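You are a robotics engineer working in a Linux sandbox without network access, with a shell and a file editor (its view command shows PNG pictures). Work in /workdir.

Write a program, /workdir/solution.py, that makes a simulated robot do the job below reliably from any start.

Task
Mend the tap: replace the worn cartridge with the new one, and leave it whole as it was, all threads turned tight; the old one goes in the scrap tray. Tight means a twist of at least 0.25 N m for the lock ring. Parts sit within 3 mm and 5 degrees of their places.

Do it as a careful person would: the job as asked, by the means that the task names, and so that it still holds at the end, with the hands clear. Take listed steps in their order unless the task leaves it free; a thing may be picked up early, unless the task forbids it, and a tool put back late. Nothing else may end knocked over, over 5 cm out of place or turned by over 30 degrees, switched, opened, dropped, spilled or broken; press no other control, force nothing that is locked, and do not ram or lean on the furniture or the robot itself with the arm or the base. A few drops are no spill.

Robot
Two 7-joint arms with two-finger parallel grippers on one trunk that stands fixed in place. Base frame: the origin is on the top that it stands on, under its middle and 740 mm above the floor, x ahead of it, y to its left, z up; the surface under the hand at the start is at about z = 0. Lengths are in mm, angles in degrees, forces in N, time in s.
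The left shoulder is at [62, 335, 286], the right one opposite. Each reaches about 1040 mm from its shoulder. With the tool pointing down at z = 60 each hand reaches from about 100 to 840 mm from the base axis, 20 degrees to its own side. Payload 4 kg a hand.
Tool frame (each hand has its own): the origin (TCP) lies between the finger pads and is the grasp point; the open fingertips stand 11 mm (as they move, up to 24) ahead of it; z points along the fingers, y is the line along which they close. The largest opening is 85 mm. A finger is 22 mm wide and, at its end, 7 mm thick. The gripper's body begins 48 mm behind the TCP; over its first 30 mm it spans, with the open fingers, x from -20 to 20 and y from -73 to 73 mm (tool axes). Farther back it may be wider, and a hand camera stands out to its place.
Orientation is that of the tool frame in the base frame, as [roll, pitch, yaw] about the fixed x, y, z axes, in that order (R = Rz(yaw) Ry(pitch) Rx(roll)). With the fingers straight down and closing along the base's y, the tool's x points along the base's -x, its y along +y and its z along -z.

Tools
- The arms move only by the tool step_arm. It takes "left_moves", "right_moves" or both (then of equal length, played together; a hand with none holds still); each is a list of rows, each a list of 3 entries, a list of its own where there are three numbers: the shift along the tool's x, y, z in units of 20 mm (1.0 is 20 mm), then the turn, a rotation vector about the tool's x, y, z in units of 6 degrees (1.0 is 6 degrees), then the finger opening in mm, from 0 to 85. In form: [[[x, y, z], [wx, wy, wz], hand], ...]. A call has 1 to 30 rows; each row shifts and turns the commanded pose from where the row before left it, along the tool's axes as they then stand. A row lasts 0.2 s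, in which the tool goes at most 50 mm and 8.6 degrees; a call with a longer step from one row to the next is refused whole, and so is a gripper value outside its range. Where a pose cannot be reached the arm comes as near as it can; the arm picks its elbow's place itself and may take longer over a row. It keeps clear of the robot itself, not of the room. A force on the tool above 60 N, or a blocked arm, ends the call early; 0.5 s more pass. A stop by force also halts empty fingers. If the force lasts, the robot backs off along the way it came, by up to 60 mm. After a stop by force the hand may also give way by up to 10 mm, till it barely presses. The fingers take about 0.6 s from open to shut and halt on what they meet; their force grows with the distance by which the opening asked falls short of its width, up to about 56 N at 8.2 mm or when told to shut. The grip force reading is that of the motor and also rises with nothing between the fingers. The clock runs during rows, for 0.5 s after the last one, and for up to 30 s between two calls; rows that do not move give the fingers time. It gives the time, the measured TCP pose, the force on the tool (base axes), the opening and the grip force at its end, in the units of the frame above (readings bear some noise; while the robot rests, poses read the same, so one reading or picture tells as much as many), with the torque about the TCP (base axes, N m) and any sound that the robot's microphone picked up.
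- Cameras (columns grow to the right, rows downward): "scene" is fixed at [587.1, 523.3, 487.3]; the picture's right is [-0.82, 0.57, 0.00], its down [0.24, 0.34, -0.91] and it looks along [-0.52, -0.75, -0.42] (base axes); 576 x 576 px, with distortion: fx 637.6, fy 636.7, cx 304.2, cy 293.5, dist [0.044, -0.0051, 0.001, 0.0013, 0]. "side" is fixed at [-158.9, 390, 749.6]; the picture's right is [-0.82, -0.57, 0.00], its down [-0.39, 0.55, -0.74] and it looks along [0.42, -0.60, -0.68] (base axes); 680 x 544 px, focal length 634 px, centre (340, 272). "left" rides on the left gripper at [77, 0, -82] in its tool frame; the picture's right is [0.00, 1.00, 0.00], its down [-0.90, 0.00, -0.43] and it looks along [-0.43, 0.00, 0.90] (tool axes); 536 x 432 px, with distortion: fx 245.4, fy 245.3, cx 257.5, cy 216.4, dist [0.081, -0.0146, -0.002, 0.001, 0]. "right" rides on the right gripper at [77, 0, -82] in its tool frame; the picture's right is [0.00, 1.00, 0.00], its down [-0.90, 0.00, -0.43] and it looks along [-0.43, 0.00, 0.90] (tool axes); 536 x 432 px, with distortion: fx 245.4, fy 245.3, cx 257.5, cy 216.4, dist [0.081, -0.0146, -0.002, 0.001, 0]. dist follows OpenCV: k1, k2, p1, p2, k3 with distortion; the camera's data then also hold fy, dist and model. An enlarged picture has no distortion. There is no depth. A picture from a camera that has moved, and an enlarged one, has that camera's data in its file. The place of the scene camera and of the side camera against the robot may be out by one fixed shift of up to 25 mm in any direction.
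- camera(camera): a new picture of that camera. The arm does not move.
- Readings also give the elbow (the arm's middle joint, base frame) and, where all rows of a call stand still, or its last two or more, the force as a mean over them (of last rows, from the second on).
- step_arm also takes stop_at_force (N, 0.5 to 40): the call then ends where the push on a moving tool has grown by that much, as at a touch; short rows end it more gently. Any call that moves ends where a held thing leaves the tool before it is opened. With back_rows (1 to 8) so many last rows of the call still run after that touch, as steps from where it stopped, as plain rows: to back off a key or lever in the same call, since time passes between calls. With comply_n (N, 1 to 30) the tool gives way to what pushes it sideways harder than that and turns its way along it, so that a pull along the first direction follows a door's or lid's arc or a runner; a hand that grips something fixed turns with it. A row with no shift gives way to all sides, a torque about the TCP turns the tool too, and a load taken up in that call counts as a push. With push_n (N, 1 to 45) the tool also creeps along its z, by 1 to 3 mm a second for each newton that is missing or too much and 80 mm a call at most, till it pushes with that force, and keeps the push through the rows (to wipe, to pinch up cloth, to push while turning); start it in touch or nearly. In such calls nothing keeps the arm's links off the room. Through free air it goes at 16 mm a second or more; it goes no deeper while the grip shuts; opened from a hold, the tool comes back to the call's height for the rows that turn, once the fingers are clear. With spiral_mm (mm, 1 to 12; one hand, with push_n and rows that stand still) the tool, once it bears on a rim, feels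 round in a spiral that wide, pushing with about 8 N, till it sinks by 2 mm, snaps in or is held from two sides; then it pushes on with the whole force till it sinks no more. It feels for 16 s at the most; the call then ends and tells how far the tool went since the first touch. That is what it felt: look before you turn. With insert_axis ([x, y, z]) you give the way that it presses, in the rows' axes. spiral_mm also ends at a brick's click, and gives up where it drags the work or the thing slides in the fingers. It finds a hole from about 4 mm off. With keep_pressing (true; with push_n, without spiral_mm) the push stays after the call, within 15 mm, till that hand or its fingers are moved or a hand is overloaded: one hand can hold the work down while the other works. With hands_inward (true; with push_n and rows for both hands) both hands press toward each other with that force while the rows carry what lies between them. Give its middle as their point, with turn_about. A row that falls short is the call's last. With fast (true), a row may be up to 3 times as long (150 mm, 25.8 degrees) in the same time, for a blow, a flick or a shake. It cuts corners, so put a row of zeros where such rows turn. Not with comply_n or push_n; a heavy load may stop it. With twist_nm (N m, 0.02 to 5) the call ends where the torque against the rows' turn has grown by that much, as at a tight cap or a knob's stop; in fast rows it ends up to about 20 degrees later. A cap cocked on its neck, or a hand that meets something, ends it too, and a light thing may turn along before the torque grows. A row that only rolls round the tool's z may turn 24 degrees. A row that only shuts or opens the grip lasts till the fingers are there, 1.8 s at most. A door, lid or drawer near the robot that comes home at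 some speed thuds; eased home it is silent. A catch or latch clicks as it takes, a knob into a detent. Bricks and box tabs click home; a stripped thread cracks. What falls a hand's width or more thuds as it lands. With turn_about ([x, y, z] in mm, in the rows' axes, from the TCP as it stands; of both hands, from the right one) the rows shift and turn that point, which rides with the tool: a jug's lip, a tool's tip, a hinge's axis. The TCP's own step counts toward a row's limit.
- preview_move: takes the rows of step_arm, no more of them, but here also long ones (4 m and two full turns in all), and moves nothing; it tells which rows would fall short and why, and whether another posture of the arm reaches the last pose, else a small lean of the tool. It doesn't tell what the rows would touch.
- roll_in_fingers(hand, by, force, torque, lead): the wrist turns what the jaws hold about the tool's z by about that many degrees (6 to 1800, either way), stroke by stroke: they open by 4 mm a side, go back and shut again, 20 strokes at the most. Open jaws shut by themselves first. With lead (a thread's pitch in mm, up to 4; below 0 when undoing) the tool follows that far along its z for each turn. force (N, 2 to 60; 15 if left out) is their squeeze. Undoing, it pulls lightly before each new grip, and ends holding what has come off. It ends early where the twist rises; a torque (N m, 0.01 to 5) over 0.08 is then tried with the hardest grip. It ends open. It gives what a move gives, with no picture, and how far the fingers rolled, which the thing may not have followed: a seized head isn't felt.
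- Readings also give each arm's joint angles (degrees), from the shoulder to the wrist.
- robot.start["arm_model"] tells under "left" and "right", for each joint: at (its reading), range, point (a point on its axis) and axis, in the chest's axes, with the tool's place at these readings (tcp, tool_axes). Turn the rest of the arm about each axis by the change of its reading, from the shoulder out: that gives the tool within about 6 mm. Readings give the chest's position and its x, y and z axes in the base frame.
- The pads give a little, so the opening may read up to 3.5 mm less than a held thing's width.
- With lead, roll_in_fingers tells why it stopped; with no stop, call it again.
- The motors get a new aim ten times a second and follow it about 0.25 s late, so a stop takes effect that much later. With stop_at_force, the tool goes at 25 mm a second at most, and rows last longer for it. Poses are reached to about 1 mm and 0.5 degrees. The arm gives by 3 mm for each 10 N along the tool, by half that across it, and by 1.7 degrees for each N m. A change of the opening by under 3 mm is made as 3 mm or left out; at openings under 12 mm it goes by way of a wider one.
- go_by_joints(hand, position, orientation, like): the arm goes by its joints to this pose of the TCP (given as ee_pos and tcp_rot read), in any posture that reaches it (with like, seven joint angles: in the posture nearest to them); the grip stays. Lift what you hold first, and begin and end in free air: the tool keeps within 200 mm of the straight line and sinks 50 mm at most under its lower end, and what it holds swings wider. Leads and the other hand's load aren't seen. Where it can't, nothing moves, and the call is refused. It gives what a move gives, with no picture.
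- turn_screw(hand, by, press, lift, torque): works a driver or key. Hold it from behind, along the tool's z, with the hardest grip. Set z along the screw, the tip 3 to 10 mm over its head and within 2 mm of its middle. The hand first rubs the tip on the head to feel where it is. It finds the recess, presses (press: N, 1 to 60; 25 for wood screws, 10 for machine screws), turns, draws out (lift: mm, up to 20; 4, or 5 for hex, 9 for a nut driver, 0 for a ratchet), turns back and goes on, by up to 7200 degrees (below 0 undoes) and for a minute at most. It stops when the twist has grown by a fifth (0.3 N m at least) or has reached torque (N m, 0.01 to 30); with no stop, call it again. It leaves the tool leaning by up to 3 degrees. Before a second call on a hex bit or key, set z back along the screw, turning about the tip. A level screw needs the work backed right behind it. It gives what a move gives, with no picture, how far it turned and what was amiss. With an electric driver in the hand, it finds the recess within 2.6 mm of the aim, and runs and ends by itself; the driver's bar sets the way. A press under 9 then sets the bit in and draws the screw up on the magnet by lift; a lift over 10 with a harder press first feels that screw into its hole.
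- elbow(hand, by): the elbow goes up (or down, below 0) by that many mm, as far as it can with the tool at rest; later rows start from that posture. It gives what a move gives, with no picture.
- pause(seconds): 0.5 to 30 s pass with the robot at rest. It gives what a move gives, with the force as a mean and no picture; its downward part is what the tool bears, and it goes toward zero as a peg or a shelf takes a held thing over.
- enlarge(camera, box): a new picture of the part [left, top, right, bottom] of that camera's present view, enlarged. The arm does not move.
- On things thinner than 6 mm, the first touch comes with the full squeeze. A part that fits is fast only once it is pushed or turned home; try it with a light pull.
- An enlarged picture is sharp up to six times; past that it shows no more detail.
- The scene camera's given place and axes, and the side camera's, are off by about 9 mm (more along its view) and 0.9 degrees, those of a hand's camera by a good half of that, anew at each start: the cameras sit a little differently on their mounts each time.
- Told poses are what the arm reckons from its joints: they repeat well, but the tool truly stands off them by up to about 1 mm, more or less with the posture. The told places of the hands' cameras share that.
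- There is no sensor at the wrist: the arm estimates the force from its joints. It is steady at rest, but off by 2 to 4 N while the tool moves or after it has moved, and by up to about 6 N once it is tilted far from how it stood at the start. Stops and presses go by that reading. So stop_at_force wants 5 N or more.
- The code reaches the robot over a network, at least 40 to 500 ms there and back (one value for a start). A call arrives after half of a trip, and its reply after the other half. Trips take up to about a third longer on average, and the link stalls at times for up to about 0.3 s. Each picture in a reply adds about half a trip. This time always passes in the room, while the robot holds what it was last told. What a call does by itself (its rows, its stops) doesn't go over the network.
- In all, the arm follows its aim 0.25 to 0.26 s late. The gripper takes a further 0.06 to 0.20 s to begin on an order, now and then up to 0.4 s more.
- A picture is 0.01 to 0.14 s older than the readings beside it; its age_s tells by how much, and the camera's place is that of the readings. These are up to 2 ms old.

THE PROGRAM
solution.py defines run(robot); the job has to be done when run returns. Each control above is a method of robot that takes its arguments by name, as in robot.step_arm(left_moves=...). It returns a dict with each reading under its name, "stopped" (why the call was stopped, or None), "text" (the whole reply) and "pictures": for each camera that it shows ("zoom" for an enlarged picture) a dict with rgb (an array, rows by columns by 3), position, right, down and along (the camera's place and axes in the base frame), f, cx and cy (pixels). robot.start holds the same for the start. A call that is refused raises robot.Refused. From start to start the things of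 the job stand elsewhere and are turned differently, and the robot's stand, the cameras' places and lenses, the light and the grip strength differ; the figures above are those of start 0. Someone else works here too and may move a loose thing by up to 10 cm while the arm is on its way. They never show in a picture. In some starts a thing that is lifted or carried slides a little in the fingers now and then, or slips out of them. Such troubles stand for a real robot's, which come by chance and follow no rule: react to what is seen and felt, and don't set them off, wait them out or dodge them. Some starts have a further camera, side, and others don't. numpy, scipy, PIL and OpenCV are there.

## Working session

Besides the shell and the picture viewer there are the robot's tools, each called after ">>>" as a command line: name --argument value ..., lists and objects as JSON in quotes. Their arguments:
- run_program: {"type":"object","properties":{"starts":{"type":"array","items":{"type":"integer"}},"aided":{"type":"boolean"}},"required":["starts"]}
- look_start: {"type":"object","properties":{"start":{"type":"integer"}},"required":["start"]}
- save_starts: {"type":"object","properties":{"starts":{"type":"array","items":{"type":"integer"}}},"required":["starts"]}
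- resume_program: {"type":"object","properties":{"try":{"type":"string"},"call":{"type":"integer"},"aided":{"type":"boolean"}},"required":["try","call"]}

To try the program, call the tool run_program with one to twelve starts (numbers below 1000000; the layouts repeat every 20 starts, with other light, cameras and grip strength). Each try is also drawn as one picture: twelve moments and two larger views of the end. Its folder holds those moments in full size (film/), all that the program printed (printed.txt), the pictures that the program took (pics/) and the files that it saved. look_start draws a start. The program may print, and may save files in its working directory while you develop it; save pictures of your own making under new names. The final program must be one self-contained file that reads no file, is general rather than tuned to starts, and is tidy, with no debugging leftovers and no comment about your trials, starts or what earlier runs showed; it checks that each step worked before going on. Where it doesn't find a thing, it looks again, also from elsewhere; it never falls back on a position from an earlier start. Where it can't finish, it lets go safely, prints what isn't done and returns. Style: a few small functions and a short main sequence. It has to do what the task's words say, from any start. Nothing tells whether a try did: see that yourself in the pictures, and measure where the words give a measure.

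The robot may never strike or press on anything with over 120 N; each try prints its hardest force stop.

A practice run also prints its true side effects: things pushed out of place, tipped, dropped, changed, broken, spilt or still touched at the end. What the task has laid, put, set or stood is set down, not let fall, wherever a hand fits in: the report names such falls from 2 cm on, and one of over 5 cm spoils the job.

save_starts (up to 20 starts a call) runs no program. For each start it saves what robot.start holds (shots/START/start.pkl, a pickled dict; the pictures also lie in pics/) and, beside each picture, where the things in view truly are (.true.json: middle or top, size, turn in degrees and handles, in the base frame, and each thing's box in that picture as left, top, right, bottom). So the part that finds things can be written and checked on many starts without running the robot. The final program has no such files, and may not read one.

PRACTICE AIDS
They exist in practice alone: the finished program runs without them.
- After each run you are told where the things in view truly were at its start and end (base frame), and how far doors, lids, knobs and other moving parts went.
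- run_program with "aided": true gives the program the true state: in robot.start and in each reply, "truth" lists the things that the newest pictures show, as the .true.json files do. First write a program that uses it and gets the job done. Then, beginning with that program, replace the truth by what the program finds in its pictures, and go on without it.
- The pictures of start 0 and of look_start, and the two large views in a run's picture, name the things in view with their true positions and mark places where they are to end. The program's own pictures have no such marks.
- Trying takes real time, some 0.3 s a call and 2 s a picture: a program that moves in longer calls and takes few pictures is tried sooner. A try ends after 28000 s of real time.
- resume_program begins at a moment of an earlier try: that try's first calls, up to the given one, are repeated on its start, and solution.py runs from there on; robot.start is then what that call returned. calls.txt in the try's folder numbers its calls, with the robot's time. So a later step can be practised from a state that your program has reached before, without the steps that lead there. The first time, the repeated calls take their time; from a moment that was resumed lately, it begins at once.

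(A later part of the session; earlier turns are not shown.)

>>> run_program --starts '[320,321,322,323,324,325,326,327,328,329]'

```text
start 320: the program ran to its end; ended at 845 s after 415 calls; force stops 0; side effects: none; picture: runs/051_start320/film.png
truly, at the start (base frame, mm): new cartridge middle [117.0, -151.0, 36.0], turned 156.0 degrees; dome cover middle [240.0, -100.0, 110.0], turned -90.0 degrees; tap lever middle [240.0, -66.0, 144.0], turned -90.0 degrees; faucet scrap top [220.0, 145.0, 4.0], turned -90.0 degrees; leaflet middle [512.0, -49.0, 133.0], turned -84.0 degrees; tap body middle [240.0, -72.0, 55.0], turned -90.0 degrees; scrap tray middle [220.0, 145.0, 15.0], turned -90.0 degrees
truly, at the end (base frame, mm): new cartridge middle [240.0, -103.0, 105.0], turned -91.0 degrees; dome cover middle [238.0, -103.0, 110.0], turned -91.0 degrees; tap lever middle [238.0, -69.0, 144.0], turned -89.0 degrees; worn cartridge middle [218.0, 146.0, 40.0], turned 0.0 degrees; faucet scrap top [220.0, 145.0, 4.0], turned -90.0 degrees; tap body middle [239.0, -75.0, 55.0], turned -91.0 degrees; leaflet middle [512.0, -49.0, 133.0], turned -84.0 degrees; scrap tray middle [220.0, 145.0, 15.0], turned -90.0 degrees

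start 321: the program ran to its end; ended at 826 s after 444 calls; force stops 0; side effects: none; picture: runs/051_start321/film.png
truly, at the start (base frame, mm): new cartridge middle [140.0, -98.0, 36.0], turned 88.0 degrees; dome cover middle [290.0, 50.0, 110.0], turned -90.0 degrees; tap lever middle [290.0, 84.0, 144.0], turned -90.0 degrees; faucet scrap top [270.0, 295.0, 4.0], turned -90.0 degrees; leaflet middle [513.0, 62.0, 133.0], turned -93.0 degrees; tap body middle [290.0, 78.0, 55.0], turned -90.0 degrees; scrap tray middle [270.0, 295.0, 15.0], turned -90.0 degrees
truly, at the end (base frame, mm): new cartridge middle [291.0, 50.0, 106.0], turned -90.0 degrees; lock ring middle [290.0, 50.0, 107.0], turned -22.0 degrees; dome cover middle [290.0, 50.0, 110.0], turned -90.0 degrees; tap lever middle [289.0, 84.0, 144.0], turned -89.0 degrees; worn cartridge middle [269.0, 296.0, 40.0], turned 0.0 degrees; faucet scrap top [270.0, 295.0, 4.0], turned -90.0 degrees; tap body middle [290.0, 78.0, 55.0], turned -90.0 degrees; leaflet middle [513.0, 62.0, 133.0], turned -93.0 degrees; scrap tray middle [270.0, 295.0, 15.0], turned -90.0 degrees

start 322: the program ran to its end; ended at 863 s after 460 calls; force stops 0; side effects: none; picture: runs/051_start322/film.png
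truly, at the start (base frame, mm): new cartridge middle [7.0, -183.0, 36.0], turned -43.0 degrees; dome cover middle [190.0, -50.0, 110.0], turned -90.0 degrees; tap lever middle [190.0, -16.0, 144.0], turned -90.0 degrees; faucet scrap top [170.0, 195.0, 4.0], turned -90.0 degrees; leaflet middle [487.0, -97.0, 133.0], turned -78.0 degrees; tap body middle [190.0, -22.0, 55.0], turned -90.0 degrees; scrap tray middle [170.0, 195.0, 15.0], turned -90.0 degrees
truly, at the end (base frame, mm): new cartridge middle [192.0, -50.0, 106.0], turned -91.0 degrees; lock ring middle [190.0, -51.0, 107.0], turned -27.0 degrees; dome cover middle [190.0, -51.0, 110.0], turned -91.0 degrees; tap lever middle [189.0, -17.0, 144.0], turned -88.0 degrees; worn cartridge middle [168.0, 195.0, 40.0], turned 89.0 degrees; faucet scrap top [170.0, 195.0, 4.0], turned -90.0 degrees; tap body middle [190.0, -23.0, 55.0], turned -90.0 degrees; leaflet middle [487.0, -97.0, 133.0], turned -78.0 degrees; scrap tray middle [170.0, 195.0, 15.0], turned -90.0 degrees

start 323: the program ran to its end; ended at 966 s after 477 calls; force stops 0; side effects: none; picture: runs/051_start323/film.png
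truly, at the start (base frame, mm): new cartridge middle [172.0, 71.0, 36.0], turned 109.0 degrees; dome cover middle [290.0, 50.0, 110.0], turned -90.0 degrees; tap lever middle [290.0, 84.0, 144.0], turned -90.0 degrees; faucet scrap top [270.0, 295.0, 4.0], turned -90.0 degrees; leaflet middle [522.0, 46.0, 133.0], turned -106.0 degrees; scrap tray middle [270.0, 295.0, 15.0], turned -90.0 degrees; tap body middle [290.0, 78.0, 55.0], turned -90.0 degrees
truly, at the end (base frame, mm): new cartridge middle [291.0, 50.0, 106.0], turned -90.0 degrees; lock ring middle [290.0, 50.0, 107.0], turned -155.0 degrees; dome cover middle [290.0, 50.0, 110.0], turned -90.0 degrees; tap lever middle [290.0, 83.0, 144.0], turned -90.0 degrees; worn cartridge middle [268.0, 296.0, 40.0], turned 0.0 degrees; faucet scrap top [270.0, 295.0, 4.0], turned -90.0 degrees; tap body middle [290.0, 78.0, 55.0], turned -90.0 degrees; leaflet middle [522.0, 46.0, 133.0], turned -106.0 degrees; scrap tray middle [270.0, 295.0, 15.0], turned -90.0 degrees

start 324: the program ran to its end; ended at 750 s after 404 calls; force stops 0; side effects: none; picture: runs/051_start324/film.png
truly, at the start (base frame, mm): new cartridge middle [386.0, -212.0, 36.0], turned 88.0 degrees; dome cover middle [290.0, -50.0, 110.0], turned -90.0 degrees; tap lever middle [290.0, -16.0, 144.0], turned -90.0 degrees; faucet scrap top [270.0, 195.0, 4.0], turned -90.0 degrees; leaflet middle [571.0, -15.0, 133.0], turned -102.0 degrees; tap body middle [290.0, -22.0, 55.0], turned -90.0 degrees; scrap tray middle [270.0, 195.0, 15.0], turned -90.0 degrees
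truly, at the end (base frame, mm): new cartridge middle [292.0, -50.0, 106.0], turned -90.0 degrees; lock ring middle [290.0, -50.0, 107.0], turned -24.0 degrees; dome cover middle [290.0, -50.0, 110.0], turned -91.0 degrees; tap lever middle [291.0, -16.0, 144.0], turned -91.0 degrees; worn cartridge middle [269.0, 196.0, 40.0], turned 0.0 degrees; faucet scrap top [270.0, 195.0, 4.0], turned -90.0 degrees; tap body middle [290.0, -22.0, 55.0], turned -90.0 degrees; leaflet middle [571.0, -15.0, 133.0], turned -102.0 degrees; scrap tray middle [270.0, 195.0, 15.0], turned -90.0 degrees

start 325: the program ran to its end; ended at 1219 s after 581 calls; force stops 0; side effects: none; picture: runs/051_start325/film.png
truly, at the start (base frame, mm): new cartridge middle [249.0, -394.0, 36.0], turned -110.0 degrees; dome cover middle [240.0, -150.0, 110.0], turned -90.0 degrees; tap lever middle [240.0, -116.0, 144.0], turned -90.0 degrees; faucet scrap top [220.0, 95.0, 4.0], turned -90.0 degrees; leaflet middle [521.0, -97.0, 133.0], turned -96.0 degrees; small enamel tin middle [650.0, -670.0, 36.0], turned -77.0 degrees; tap body middle [240.0, -122.0, 55.0], turned -90.0 degrees
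truly, at the end (base frame, mm): new cartridge middle [241.0, -152.0, 106.0], turned -91.0 degrees; dome cover middle [239.0, -153.0, 110.0], turned -91.0 degrees; tap lever middle [239.0, -119.0, 144.0], turned -89.0 degrees; worn cartridge middle [220.0, 96.0, 40.0], turned 0.0 degrees; faucet scrap top [220.0, 95.0, 4.0], turned -90.0 degrees; tap body middle [239.0, -125.0, 55.0], turned -90.0 degrees; leaflet middle [521.0, -97.0, 133.0], turned -96.0 degrees; scrap tray middle [220.0, 95.0, 15.0], turned -90.0 degrees
the lever slipped out of the fingers

start 326: the program ran to its end; ended at 773 s after 435 calls; force stops 0; side effects: none; picture: runs/051_start326/film.png
truly, at the start (base frame, mm): new cartridge middle [278.0, -189.0, 36.0], turned 61.0 degrees; dome cover middle [290.0, 0.0, 110.0], turned -90.0 degrees; tap lever middle [290.0, 34.0, 144.0], turned -90.0 degrees; faucet scrap top [270.0, 245.0, 4.0], turned -90.0 degrees; leaflet middle [550.0, -25.0, 133.0], turned -86.0 degrees; tap body middle [290.0, 28.0, 55.0], turned -90.0 degrees; scrap tray middle [270.0, 245.0, 15.0], turned -90.0 degrees
truly, at the end (base frame, mm): new cartridge middle [292.0, 0.0, 105.0], turned -90.0 degrees; lock ring middle [290.0, 0.0, 107.0], turned -30.0 degrees; dome cover middle [290.0, 0.0, 110.0], turned -90.0 degrees; tap lever middle [290.0, 34.0, 144.0], turned -90.0 degrees; worn cartridge middle [269.0, 244.0, 40.0], turned 0.0 degrees; faucet scrap top [270.0, 245.0, 4.0], turned -90.0 degrees; tap body middle [290.0, 28.0, 55.0], turned -90.0 degrees; leaflet middle [550.0, -25.0, 133.0], turned -86.0 degrees; scrap tray middle [270.0, 245.0, 15.0], turned -90.0 degrees

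start 327: the program ran to its end; ended at 1086 s after 542 calls; force stops 0; side effects: none; picture: runs/051_start327/film.png
truly, at the start (base frame, mm): new cartridge middle [165.0, -271.0, 36.0], turned -163.0 degrees; dome cover middle [290.0, -150.0, 110.0], turned -90.0 degrees; tap lever middle [290.0, -116.0, 144.0], turned -90.0 degrees; faucet scrap top [270.0, 95.0, 4.0], turned -90.0 degrees; leaflet middle [561.0, -145.0, 133.0], turned -81.0 degrees; tap body middle [290.0, -122.0, 55.0], turned -90.0 degrees; small enamel tin middle [700.0, -670.0, 36.0], turned -77.0 degrees; scrap tray middle [270.0, 95.0, 15.0], turned -90.0 degrees
truly, at the end (base frame, mm): new cartridge middle [292.0, -150.0, 106.0], turned -91.0 degrees; lock ring middle [290.0, -150.0, 107.0], turned -179.0 degrees; dome cover middle [290.0, -150.0, 110.0], turned 0.0 degrees; tap lever middle [289.0, -117.0, 144.0], turned -88.0 degrees; worn cartridge middle [270.0, 96.0, 40.0], turned 0.0 degrees; faucet scrap top [270.0, 95.0, 4.0], turned -90.0 degrees; tap body middle [290.0, -122.0, 55.0], turned -90.0 degrees; leaflet middle [561.0, -145.0, 133.0], turned -81.0 degrees; scrap tray middle [270.0, 95.0, 15.0], turned -90.0 degrees
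the dome slipped out of the fingers
the lever slipped out of the fingers

start 328: the program ran to its end; ended at 809 s after 417 calls; force stops 0; side effects: none; picture: runs/051_start328/film.png
truly, at the start (base frame, mm): new cartridge middle [256.0, -310.0, 36.0], turned -26.0 degrees; dome cover middle [240.0, -150.0, 110.0], turned -90.0 degrees; tap lever middle [240.0, -116.0, 144.0], turned -90.0 degrees; faucet scrap top [220.0, 95.0, 4.0], turned -90.0 degrees; leaflet middle [451.0, -51.0, 133.0], turned -90.0 degrees; tap body middle [240.0, -122.0, 55.0], turned -90.0 degrees; small enamel tin middle [650.0, -670.0, 36.0], turned -77.0 degrees; scrap tray middle [220.0, 95.0, 15.0], turned -90.0 degrees
truly, at the end (base frame, mm): new cartridge middle [242.0, -152.0, 105.0], turned -90.0 degrees; lock ring middle [241.0, -152.0, 107.0], turned -44.0 degrees; dome cover middle [241.0, -152.0, 110.0], turned -90.0 degrees; tap lever middle [241.0, -118.0, 144.0], turned -90.0 degrees; worn cartridge middle [220.0, 95.0, 40.0], turned 0.0 degrees; faucet scrap top [220.0, 95.0, 4.0], turned -90.0 degrees; tap body middle [241.0, -124.0, 55.0], turned -90.0 degrees; leaflet middle [451.0, -51.0, 133.0], turned -90.0 degrees; scrap tray middle [220.0, 95.0, 15.0], turned -90.0 degrees

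start 329: the program ran to its end; ended at 872 s after 405 calls; force stops 0; side effects: none; picture: runs/051_start329/film.png
truly, at the start (base frame, mm): new cartridge middle [209.0, -233.0, 36.0], turned 121.0 degrees; dome cover middle [290.0, -50.0, 110.0], turned -90.0 degrees; tap lever middle [290.0, -16.0, 144.0], turned -90.0 degrees; faucet scrap top [270.0, 195.0, 4.0], turned -90.0 degrees; leaflet middle [531.0, 50.0, 133.0], turned -93.0 degrees; tap body middle [290.0, -22.0, 55.0], turned -90.0 degrees; scrap tray middle [270.0, 195.0, 15.0], turned -90.0 degrees
truly, at the end (base frame, mm): new cartridge middle [290.0, -51.0, 105.0], turned -92.0 degrees; dome cover middle [288.0, -51.0, 110.0], turned -92.0 degrees; tap lever middle [288.0, -18.0, 144.0], turned -89.0 degrees; worn cartridge middle [270.0, 197.0, 40.0], turned 0.0 degrees; faucet scrap top [270.0, 195.0, 4.0], turned -90.0 degrees; tap body middle [289.0, -23.0, 55.0], turned -91.0 degrees; leaflet middle [531.0, 50.0, 133.0], turned -93.0 degrees; scrap tray middle [270.0, 195.0, 15.0], turned -90.0 degrees
```

>>> run_program --starts '[330,331,332,333,334,335,336,337,338,339]'

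```text
start 330: the program ran to its end; ended at 914 s after 421 calls; force stops 0; side effects: none; picture: runs/052_start330/film.png
truly, at the start (base frame, mm): new cartridge middle [78.0, -175.0, 36.0], turned 115.0 degrees; dome cover middle [240.0, -100.0, 110.0], turned -90.0 degrees; tap lever middle [240.0, -66.0, 144.0], turned -90.0 degrees; faucet scrap top [220.0, 145.0, 4.0], turned -90.0 degrees; leaflet middle [508.0, -186.0, 133.0], turned -93.0 degrees; small enamel tin middle [650.0, -620.0, 36.0], turned -77.0 degrees; tap body middle [240.0, -72.0, 55.0], turned -90.0 degrees; scrap tray middle [220.0, 145.0, 15.0], turned -90.0 degrees
truly, at the end (base frame, mm): new cartridge middle [241.0, -101.0, 105.0], turned -90.0 degrees; dome cover middle [239.0, -101.0, 110.0], turned -89.0 degrees; tap lever middle [240.0, -68.0, 144.0], turned -91.0 degrees; worn cartridge middle [220.0, 146.0, 40.0], turned 0.0 degrees; faucet scrap top [220.0, 145.0, 4.0], turned -90.0 degrees; tap body middle [239.0, -73.0, 55.0], turned -90.0 degrees; leaflet middle [508.0, -186.0, 133.0], turned -93.0 degrees; scrap tray middle [220.0, 145.0, 15.0], turned -90.0 degrees

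start 331: the program ran to its end; ended at 997 s after 528 calls; force stops 0; side effects: none; picture: runs/052_start331/film.png
truly, at the start (base frame, mm): new cartridge middle [258.0, -208.0, 36.0], turned 86.0 degrees; dome cover middle [240.0, 0.0, 110.0], turned -90.0 degrees; tap lever middle [240.0, 34.0, 144.0], turned -90.0 degrees; faucet scrap top [220.0, 245.0, 4.0], turned -90.0 degrees; leaflet middle [508.0, -85.0, 133.0], turned -85.0 degrees; scrap tray middle [220.0, 245.0, 15.0], turned -90.0 degrees; tap body middle [240.0, 28.0, 55.0], turned -90.0 degrees; masking tape middle [650.0, 520.0, 13.0], turned -103.0 degrees
truly, at the end (base frame, mm): new cartridge middle [241.0, 0.0, 105.0], turned -90.0 degrees; dome cover middle [240.0, 0.0, 110.0], turned -90.0 degrees; tap lever middle [239.0, 33.0, 144.0], turned -89.0 degrees; worn cartridge middle [220.0, 247.0, 40.0], turned 0.0 degrees; faucet scrap top [220.0, 245.0, 4.0], turned -90.0 degrees; tap body middle [240.0, 28.0, 55.0], turned -90.0 degrees; leaflet middle [508.0, -85.0, 133.0], turned -85.0 degrees; scrap tray middle [220.0, 245.0, 15.0], turned -90.0 degrees

start 332: the program ran to its end; ended at 981 s after 436 calls; force stops 0; side effects: none; picture: runs/052_start332/film.png
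truly, at the start (base frame, mm): new cartridge middle [75.0, -94.0, 36.0], turned 113.0 degrees; dome cover middle [190.0, -100.0, 110.0], turned -90.0 degrees; tap lever middle [190.0, -66.0, 144.0], turned -90.0 degrees; faucet scrap top [170.0, 145.0, 4.0], turned -90.0 degrees; leaflet middle [439.0, -207.0, 133.0], turned -77.0 degrees; small enamel tin middle [600.0, -620.0, 36.0], turned -77.0 degrees
truly, at the end (base frame, mm): new cartridge middle [192.0, -100.0, 106.0], turned -90.0 degrees; dome cover middle [190.0, -100.0, 110.0], turned -90.0 degrees; tap lever middle [191.0, -66.0, 144.0], turned -91.0 degrees; worn cartridge middle [169.0, 146.0, 40.0], turned 0.0 degrees; faucet scrap top [170.0, 145.0, 4.0], turned -90.0 degrees; tap body middle [191.0, -72.0, 55.0], turned -90.0 degrees; leaflet middle [439.0, -207.0, 133.0], turned -77.0 degrees; scrap tray middle [170.0, 145.0, 15.0], turned -90.0 degrees

start 333: the program ran to its end; ended at 1002 s after 484 calls; force stops 0; side effects: none; picture: runs/052_start333/film.png
truly, at the start (base frame, mm): new cartridge middle [175.0, -78.0, 36.0], turned 125.0 degrees; dome cover middle [290.0, 50.0, 110.0], turned -90.0 degrees; tap lever middle [290.0, 84.0, 144.0], turned -90.0 degrees; faucet scrap top [270.0, 295.0, 4.0], turned -90.0 degrees; tap body middle [290.0, 78.0, 55.0], turned -90.0 degrees; leaflet middle [562.0, 160.0, 133.0], turned -105.0 degrees; scrap tray middle [270.0, 295.0, 15.0], turned -90.0 degrees
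truly, at the end (base frame, mm): new cartridge middle [292.0, 50.0, 106.0], turned -90.0 degrees; dome cover middle [290.0, 50.0, 110.0], turned -90.0 degrees; tap lever middle [289.0, 84.0, 144.0], turned -88.0 degrees; worn cartridge middle [270.0, 296.0, 40.0], turned -1.0 degrees; faucet scrap top [270.0, 295.0, 4.0], turned -90.0 degrees; tap body middle [290.0, 78.0, 55.0], turned -90.0 degrees; leaflet middle [562.0, 160.0, 133.0], turned -105.0 degrees; scrap tray middle [270.0, 295.0, 15.0], turned -90.0 degrees

start 334: the program ran to its end; ended at 977 s after 534 calls; force stops 0; side effects: none; picture: runs/052_start334/film.png
truly, at the start (base frame, mm): new cartridge middle [433.0, -124.0, 36.0], turned -37.0 degrees; dome cover middle [290.0, 0.0, 110.0], turned -90.0 degrees; tap lever middle [290.0, 34.0, 144.0], turned -90.0 degrees; faucet scrap top [270.0, 245.0, 4.0], turned -90.0 degrees; leaflet middle [637.0, 92.0, 133.0], turned -82.0 degrees; scrap tray middle [270.0, 245.0, 15.0], turned -90.0 degrees; tap body middle [290.0, 28.0, 55.0], turned -90.0 degrees
truly, at the end (base frame, mm): new cartridge middle [291.0, 0.0, 106.0], turned -91.0 degrees; dome cover middle [290.0, 0.0, 110.0], turned -90.0 degrees; tap lever middle [291.0, 33.0, 144.0], turned -91.0 degrees; worn cartridge middle [270.0, 245.0, 40.0], turned 0.0 degrees; faucet scrap top [270.0, 245.0, 4.0], turned -90.0 degrees; tap body middle [290.0, 28.0, 55.0], turned -90.0 degrees; scrap tray middle [270.0, 245.0, 15.0], turned -90.0 degrees; leaflet middle [637.0, 92.0, 133.0], turned -82.0 degrees
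the lever slipped out of the fingers

start 335: the program ran to its end; ended at 794 s after 431 calls; force stops 0; side effects: none; picture: runs/052_start335/film.png
truly, at the start (base frame, mm): new cartridge middle [273.0, -88.0, 36.0], turned -11.0 degrees; dome cover middle [240.0, 50.0, 110.0], turned -90.0 degrees; tap lever middle [240.0, 84.0, 144.0], turned -90.0 degrees; faucet scrap top [220.0, 295.0, 4.0], turned -90.0 degrees; leaflet middle [418.0, -26.0, 133.0], turned -91.0 degrees; tap body middle [240.0, 78.0, 55.0], turned -90.0 degrees
truly, at the end (base frame, mm): new cartridge middle [242.0, 50.0, 106.0], turned -90.0 degrees; dome cover middle [240.0, 50.0, 110.0], turned -91.0 degrees; tap lever middle [240.0, 84.0, 144.0], turned -89.0 degrees; worn cartridge middle [220.0, 297.0, 40.0], turned 0.0 degrees; faucet scrap top [220.0, 295.0, 4.0], turned -90.0 degrees; tap body middle [240.0, 78.0, 55.0], turned -90.0 degrees; leaflet middle [418.0, -26.0, 133.0], turned -91.0 degrees; scrap tray middle [220.0, 295.0, 15.0], turned -90.0 degrees

start 336: the program ran to its end; ended at 804 s after 407 calls; force stops 0; side effects: none; picture: runs/052_start336/film.png
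truly, at the start (base frame, mm): new cartridge middle [123.0, -245.0, 36.0], turned -121.0 degrees; dome cover middle [240.0, 0.0, 110.0], turned -90.0 degrees; tap lever middle [240.0, 34.0, 144.0], turned -90.0 degrees; faucet scrap top [220.0, 245.0, 4.0], turned -90.0 degrees; leaflet middle [521.0, 75.0, 133.0], turned -93.0 degrees; tap body middle [240.0, 28.0, 55.0], turned -90.0 degrees; scrap tray middle [220.0, 245.0, 15.0], turned -90.0 degrees
truly, at the end (base frame, mm): new cartridge middle [243.0, 0.0, 105.0], turned -90.0 degrees; dome cover middle [241.0, 0.0, 110.0], turned -90.0 degrees; tap lever middle [240.0, 33.0, 144.0], turned -88.0 degrees; worn cartridge middle [220.0, 245.0, 40.0], turned 0.0 degrees; faucet scrap top [220.0, 245.0, 4.0], turned -90.0 degrees; tap body middle [241.0, 28.0, 55.0], turned -90.0 degrees; leaflet middle [521.0, 75.0, 133.0], turned -93.0 degrees; scrap tray middle [220.0, 245.0, 15.0], turned -90.0 degrees

start 337: the program ran to its end; ended at 809 s after 445 calls; force stops 0; side effects: none; picture: runs/052_start337/film.png
truly, at the start (base frame, mm): new cartridge middle [231.0, -235.0, 36.0], turned 20.0 degrees; dome cover middle [290.0, -50.0, 110.0], turned -90.0 degrees; tap lever middle [290.0, -16.0, 144.0], turned -90.0 degrees; faucet scrap top [270.0, 195.0, 4.0], turned -90.0 degrees; leaflet middle [566.0, -26.0, 133.0], turned -89.0 degrees; tap body middle [290.0, -22.0, 55.0], turned -90.0 degrees; scrap tray middle [270.0, 195.0, 15.0], turned -90.0 degrees
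truly, at the end (base frame, mm): new cartridge middle [292.0, -49.0, 106.0], turned -90.0 degrees; lock ring middle [290.0, -50.0, 107.0], turned -29.0 degrees; dome cover middle [290.0, -50.0, 110.0], turned -91.0 degrees; tap lever middle [291.0, -16.0, 144.0], turned -91.0 degrees; worn cartridge middle [269.0, 197.0, 40.0], turned 0.0 degrees; faucet scrap top [270.0, 195.0, 4.0], turned -90.0 degrees; tap body middle [290.0, -22.0, 55.0], turned -90.0 degrees; leaflet middle [566.0, -26.0, 133.0], turned -89.0 degrees; scrap tray middle [270.0, 195.0, 15.0], turned -90.0 degrees

start 338: the program ran to its end; ended at 841 s after 382 calls; force stops 0; side effects: none; picture: runs/052_start338/film.png
truly, at the start (base frame, mm): new cartridge middle [234.0, -319.0, 36.0], turned 14.0 degrees; dome cover middle [190.0, -50.0, 110.0], turned -90.0 degrees; tap lever middle [190.0, -16.0, 144.0], turned -90.0 degrees; faucet scrap top [170.0, 195.0, 4.0], turned -90.0 degrees; leaflet middle [480.0, -25.0, 133.0], turned -83.0 degrees; tap body middle [190.0, -22.0, 55.0], turned -90.0 degrees; scrap tray middle [170.0, 195.0, 15.0], turned -90.0 degrees
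truly, at the end (base frame, mm): new cartridge middle [191.0, -50.0, 105.0], turned -90.0 degrees; dome cover middle [190.0, -50.0, 110.0], turned -91.0 degrees; tap lever middle [190.0, -16.0, 144.0], turned -91.0 degrees; worn cartridge middle [167.0, 196.0, 40.0], turned 90.0 degrees; faucet scrap top [170.0, 195.0, 4.0], turned -90.0 degrees; tap body middle [190.0, -22.0, 55.0], turned -90.0 degrees; leaflet middle [480.0, -25.0, 133.0], turned -83.0 degrees; scrap tray middle [170.0, 195.0, 15.0], turned -90.0 degrees

start 339: the program ran to its end; ended at 816 s after 433 calls; force stops 0; side effects: none; picture: runs/052_start339/film.png
truly, at the start (base frame, mm): new cartridge middle [83.0, -154.0, 36.0], turned 92.0 degrees; dome cover middle [190.0, -150.0, 110.0], turned -90.0 degrees; tap lever middle [190.0, -116.0, 144.0], turned -90.0 degrees; faucet scrap top [170.0, 95.0, 4.0], turned -90.0 degrees; leaflet middle [419.0, -16.0, 133.0], turned -84.0 degrees; tap body middle [190.0, -122.0, 55.0], turned -90.0 degrees
truly, at the end (base frame, mm): new cartridge middle [190.0, -150.0, 105.0], turned -91.0 degrees; dome cover middle [189.0, -151.0, 110.0], turned -91.0 degrees; tap lever middle [189.0, -117.0, 144.0], turned -90.0 degrees; worn cartridge middle [168.0, 96.0, 40.0], turned 0.0 degrees; faucet scrap top [170.0, 95.0, 4.0], turned -90.0 degrees; tap body middle [189.0, -123.0, 55.0], turned -91.0 degrees; leaflet middle [419.0, -16.0, 133.0], turned -84.0 degrees; scrap tray middle [170.0, 95.0, 15.0], turned -90.0 degrees
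```

```bash
cd /workdir && md5sum solution.py runs/052_start339/solution.py runs/051_start320/solution.py && cat runs/05[12]_*/printed.txt && python3 - <<'EOF'
from PIL import Image, ImageDraw
import glob
ds=sorted(glob.glob('runs/05[12]_start*'))
out=Image.new('RGB',(1800,1440))
for i,d in enumerate(ds):
    t=Image.open(d+'/film.png').convert('RGB').crop((120,600,520,1000)).resize((360,360))
    ImageDraw.Draw(t).text((5,5),d[-3:],fill=(255,255,255)); out.paste(t,(360*(i%5),360*(i//5)))
out.save('v/ends_final.png')
EOF
```

```text
7061930618ddb660fc7b400f7c52924f  solution.py
7061930618ddb660fc7b400f7c52924f  runs/052_start339/solution.py
7061930618ddb660fc7b400f7c52924f  runs/051_start320/solution.py
the lever slipped out of the fingers
the dome slipped out of the fingers
the lever slipped out of the fingers
the lever slipped out of the fingers
```

View /workdir/v/ends_final.png

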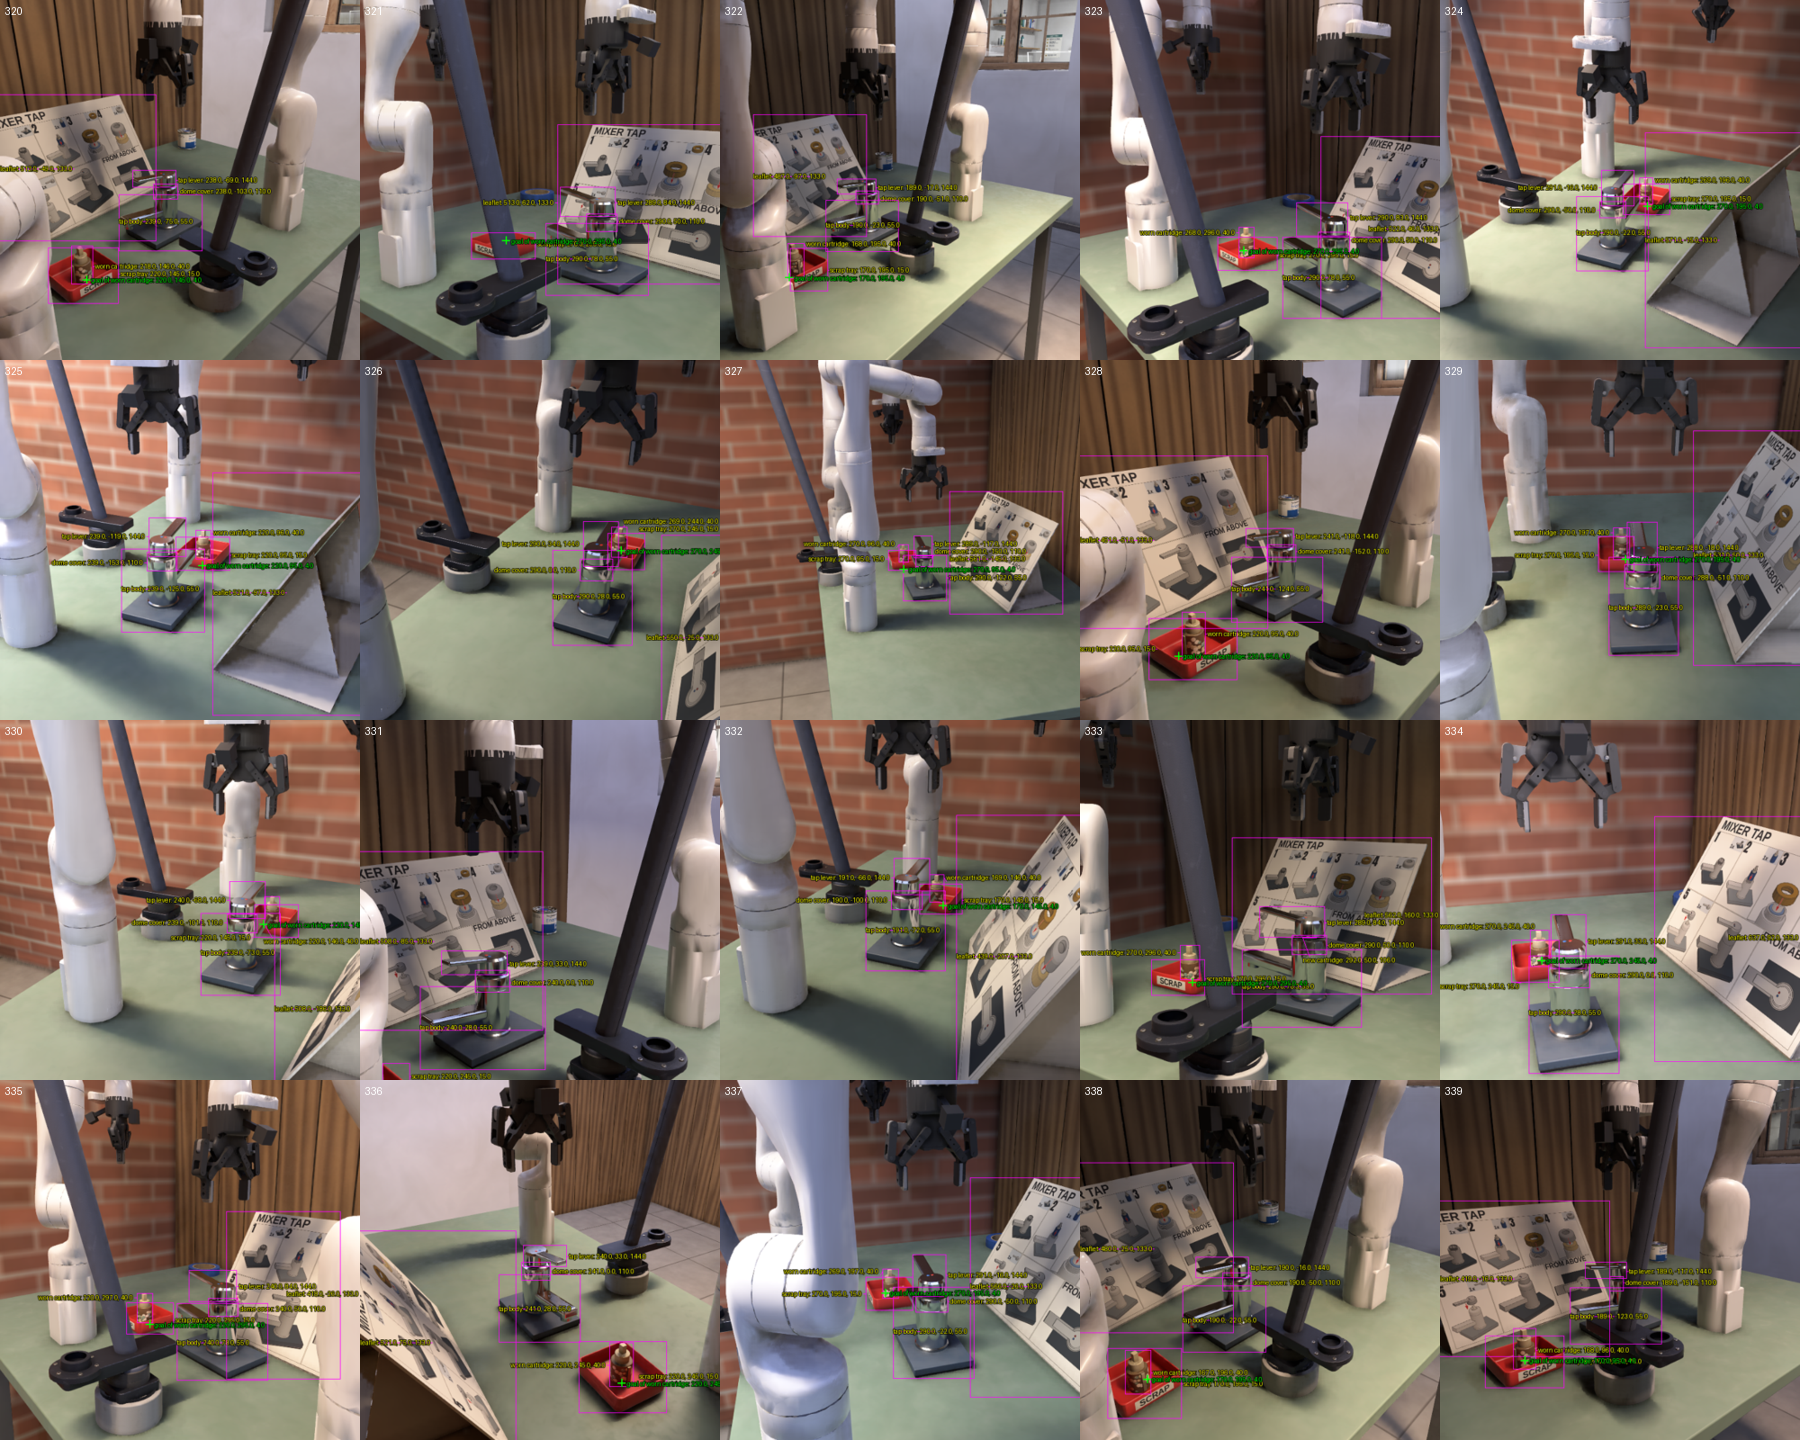

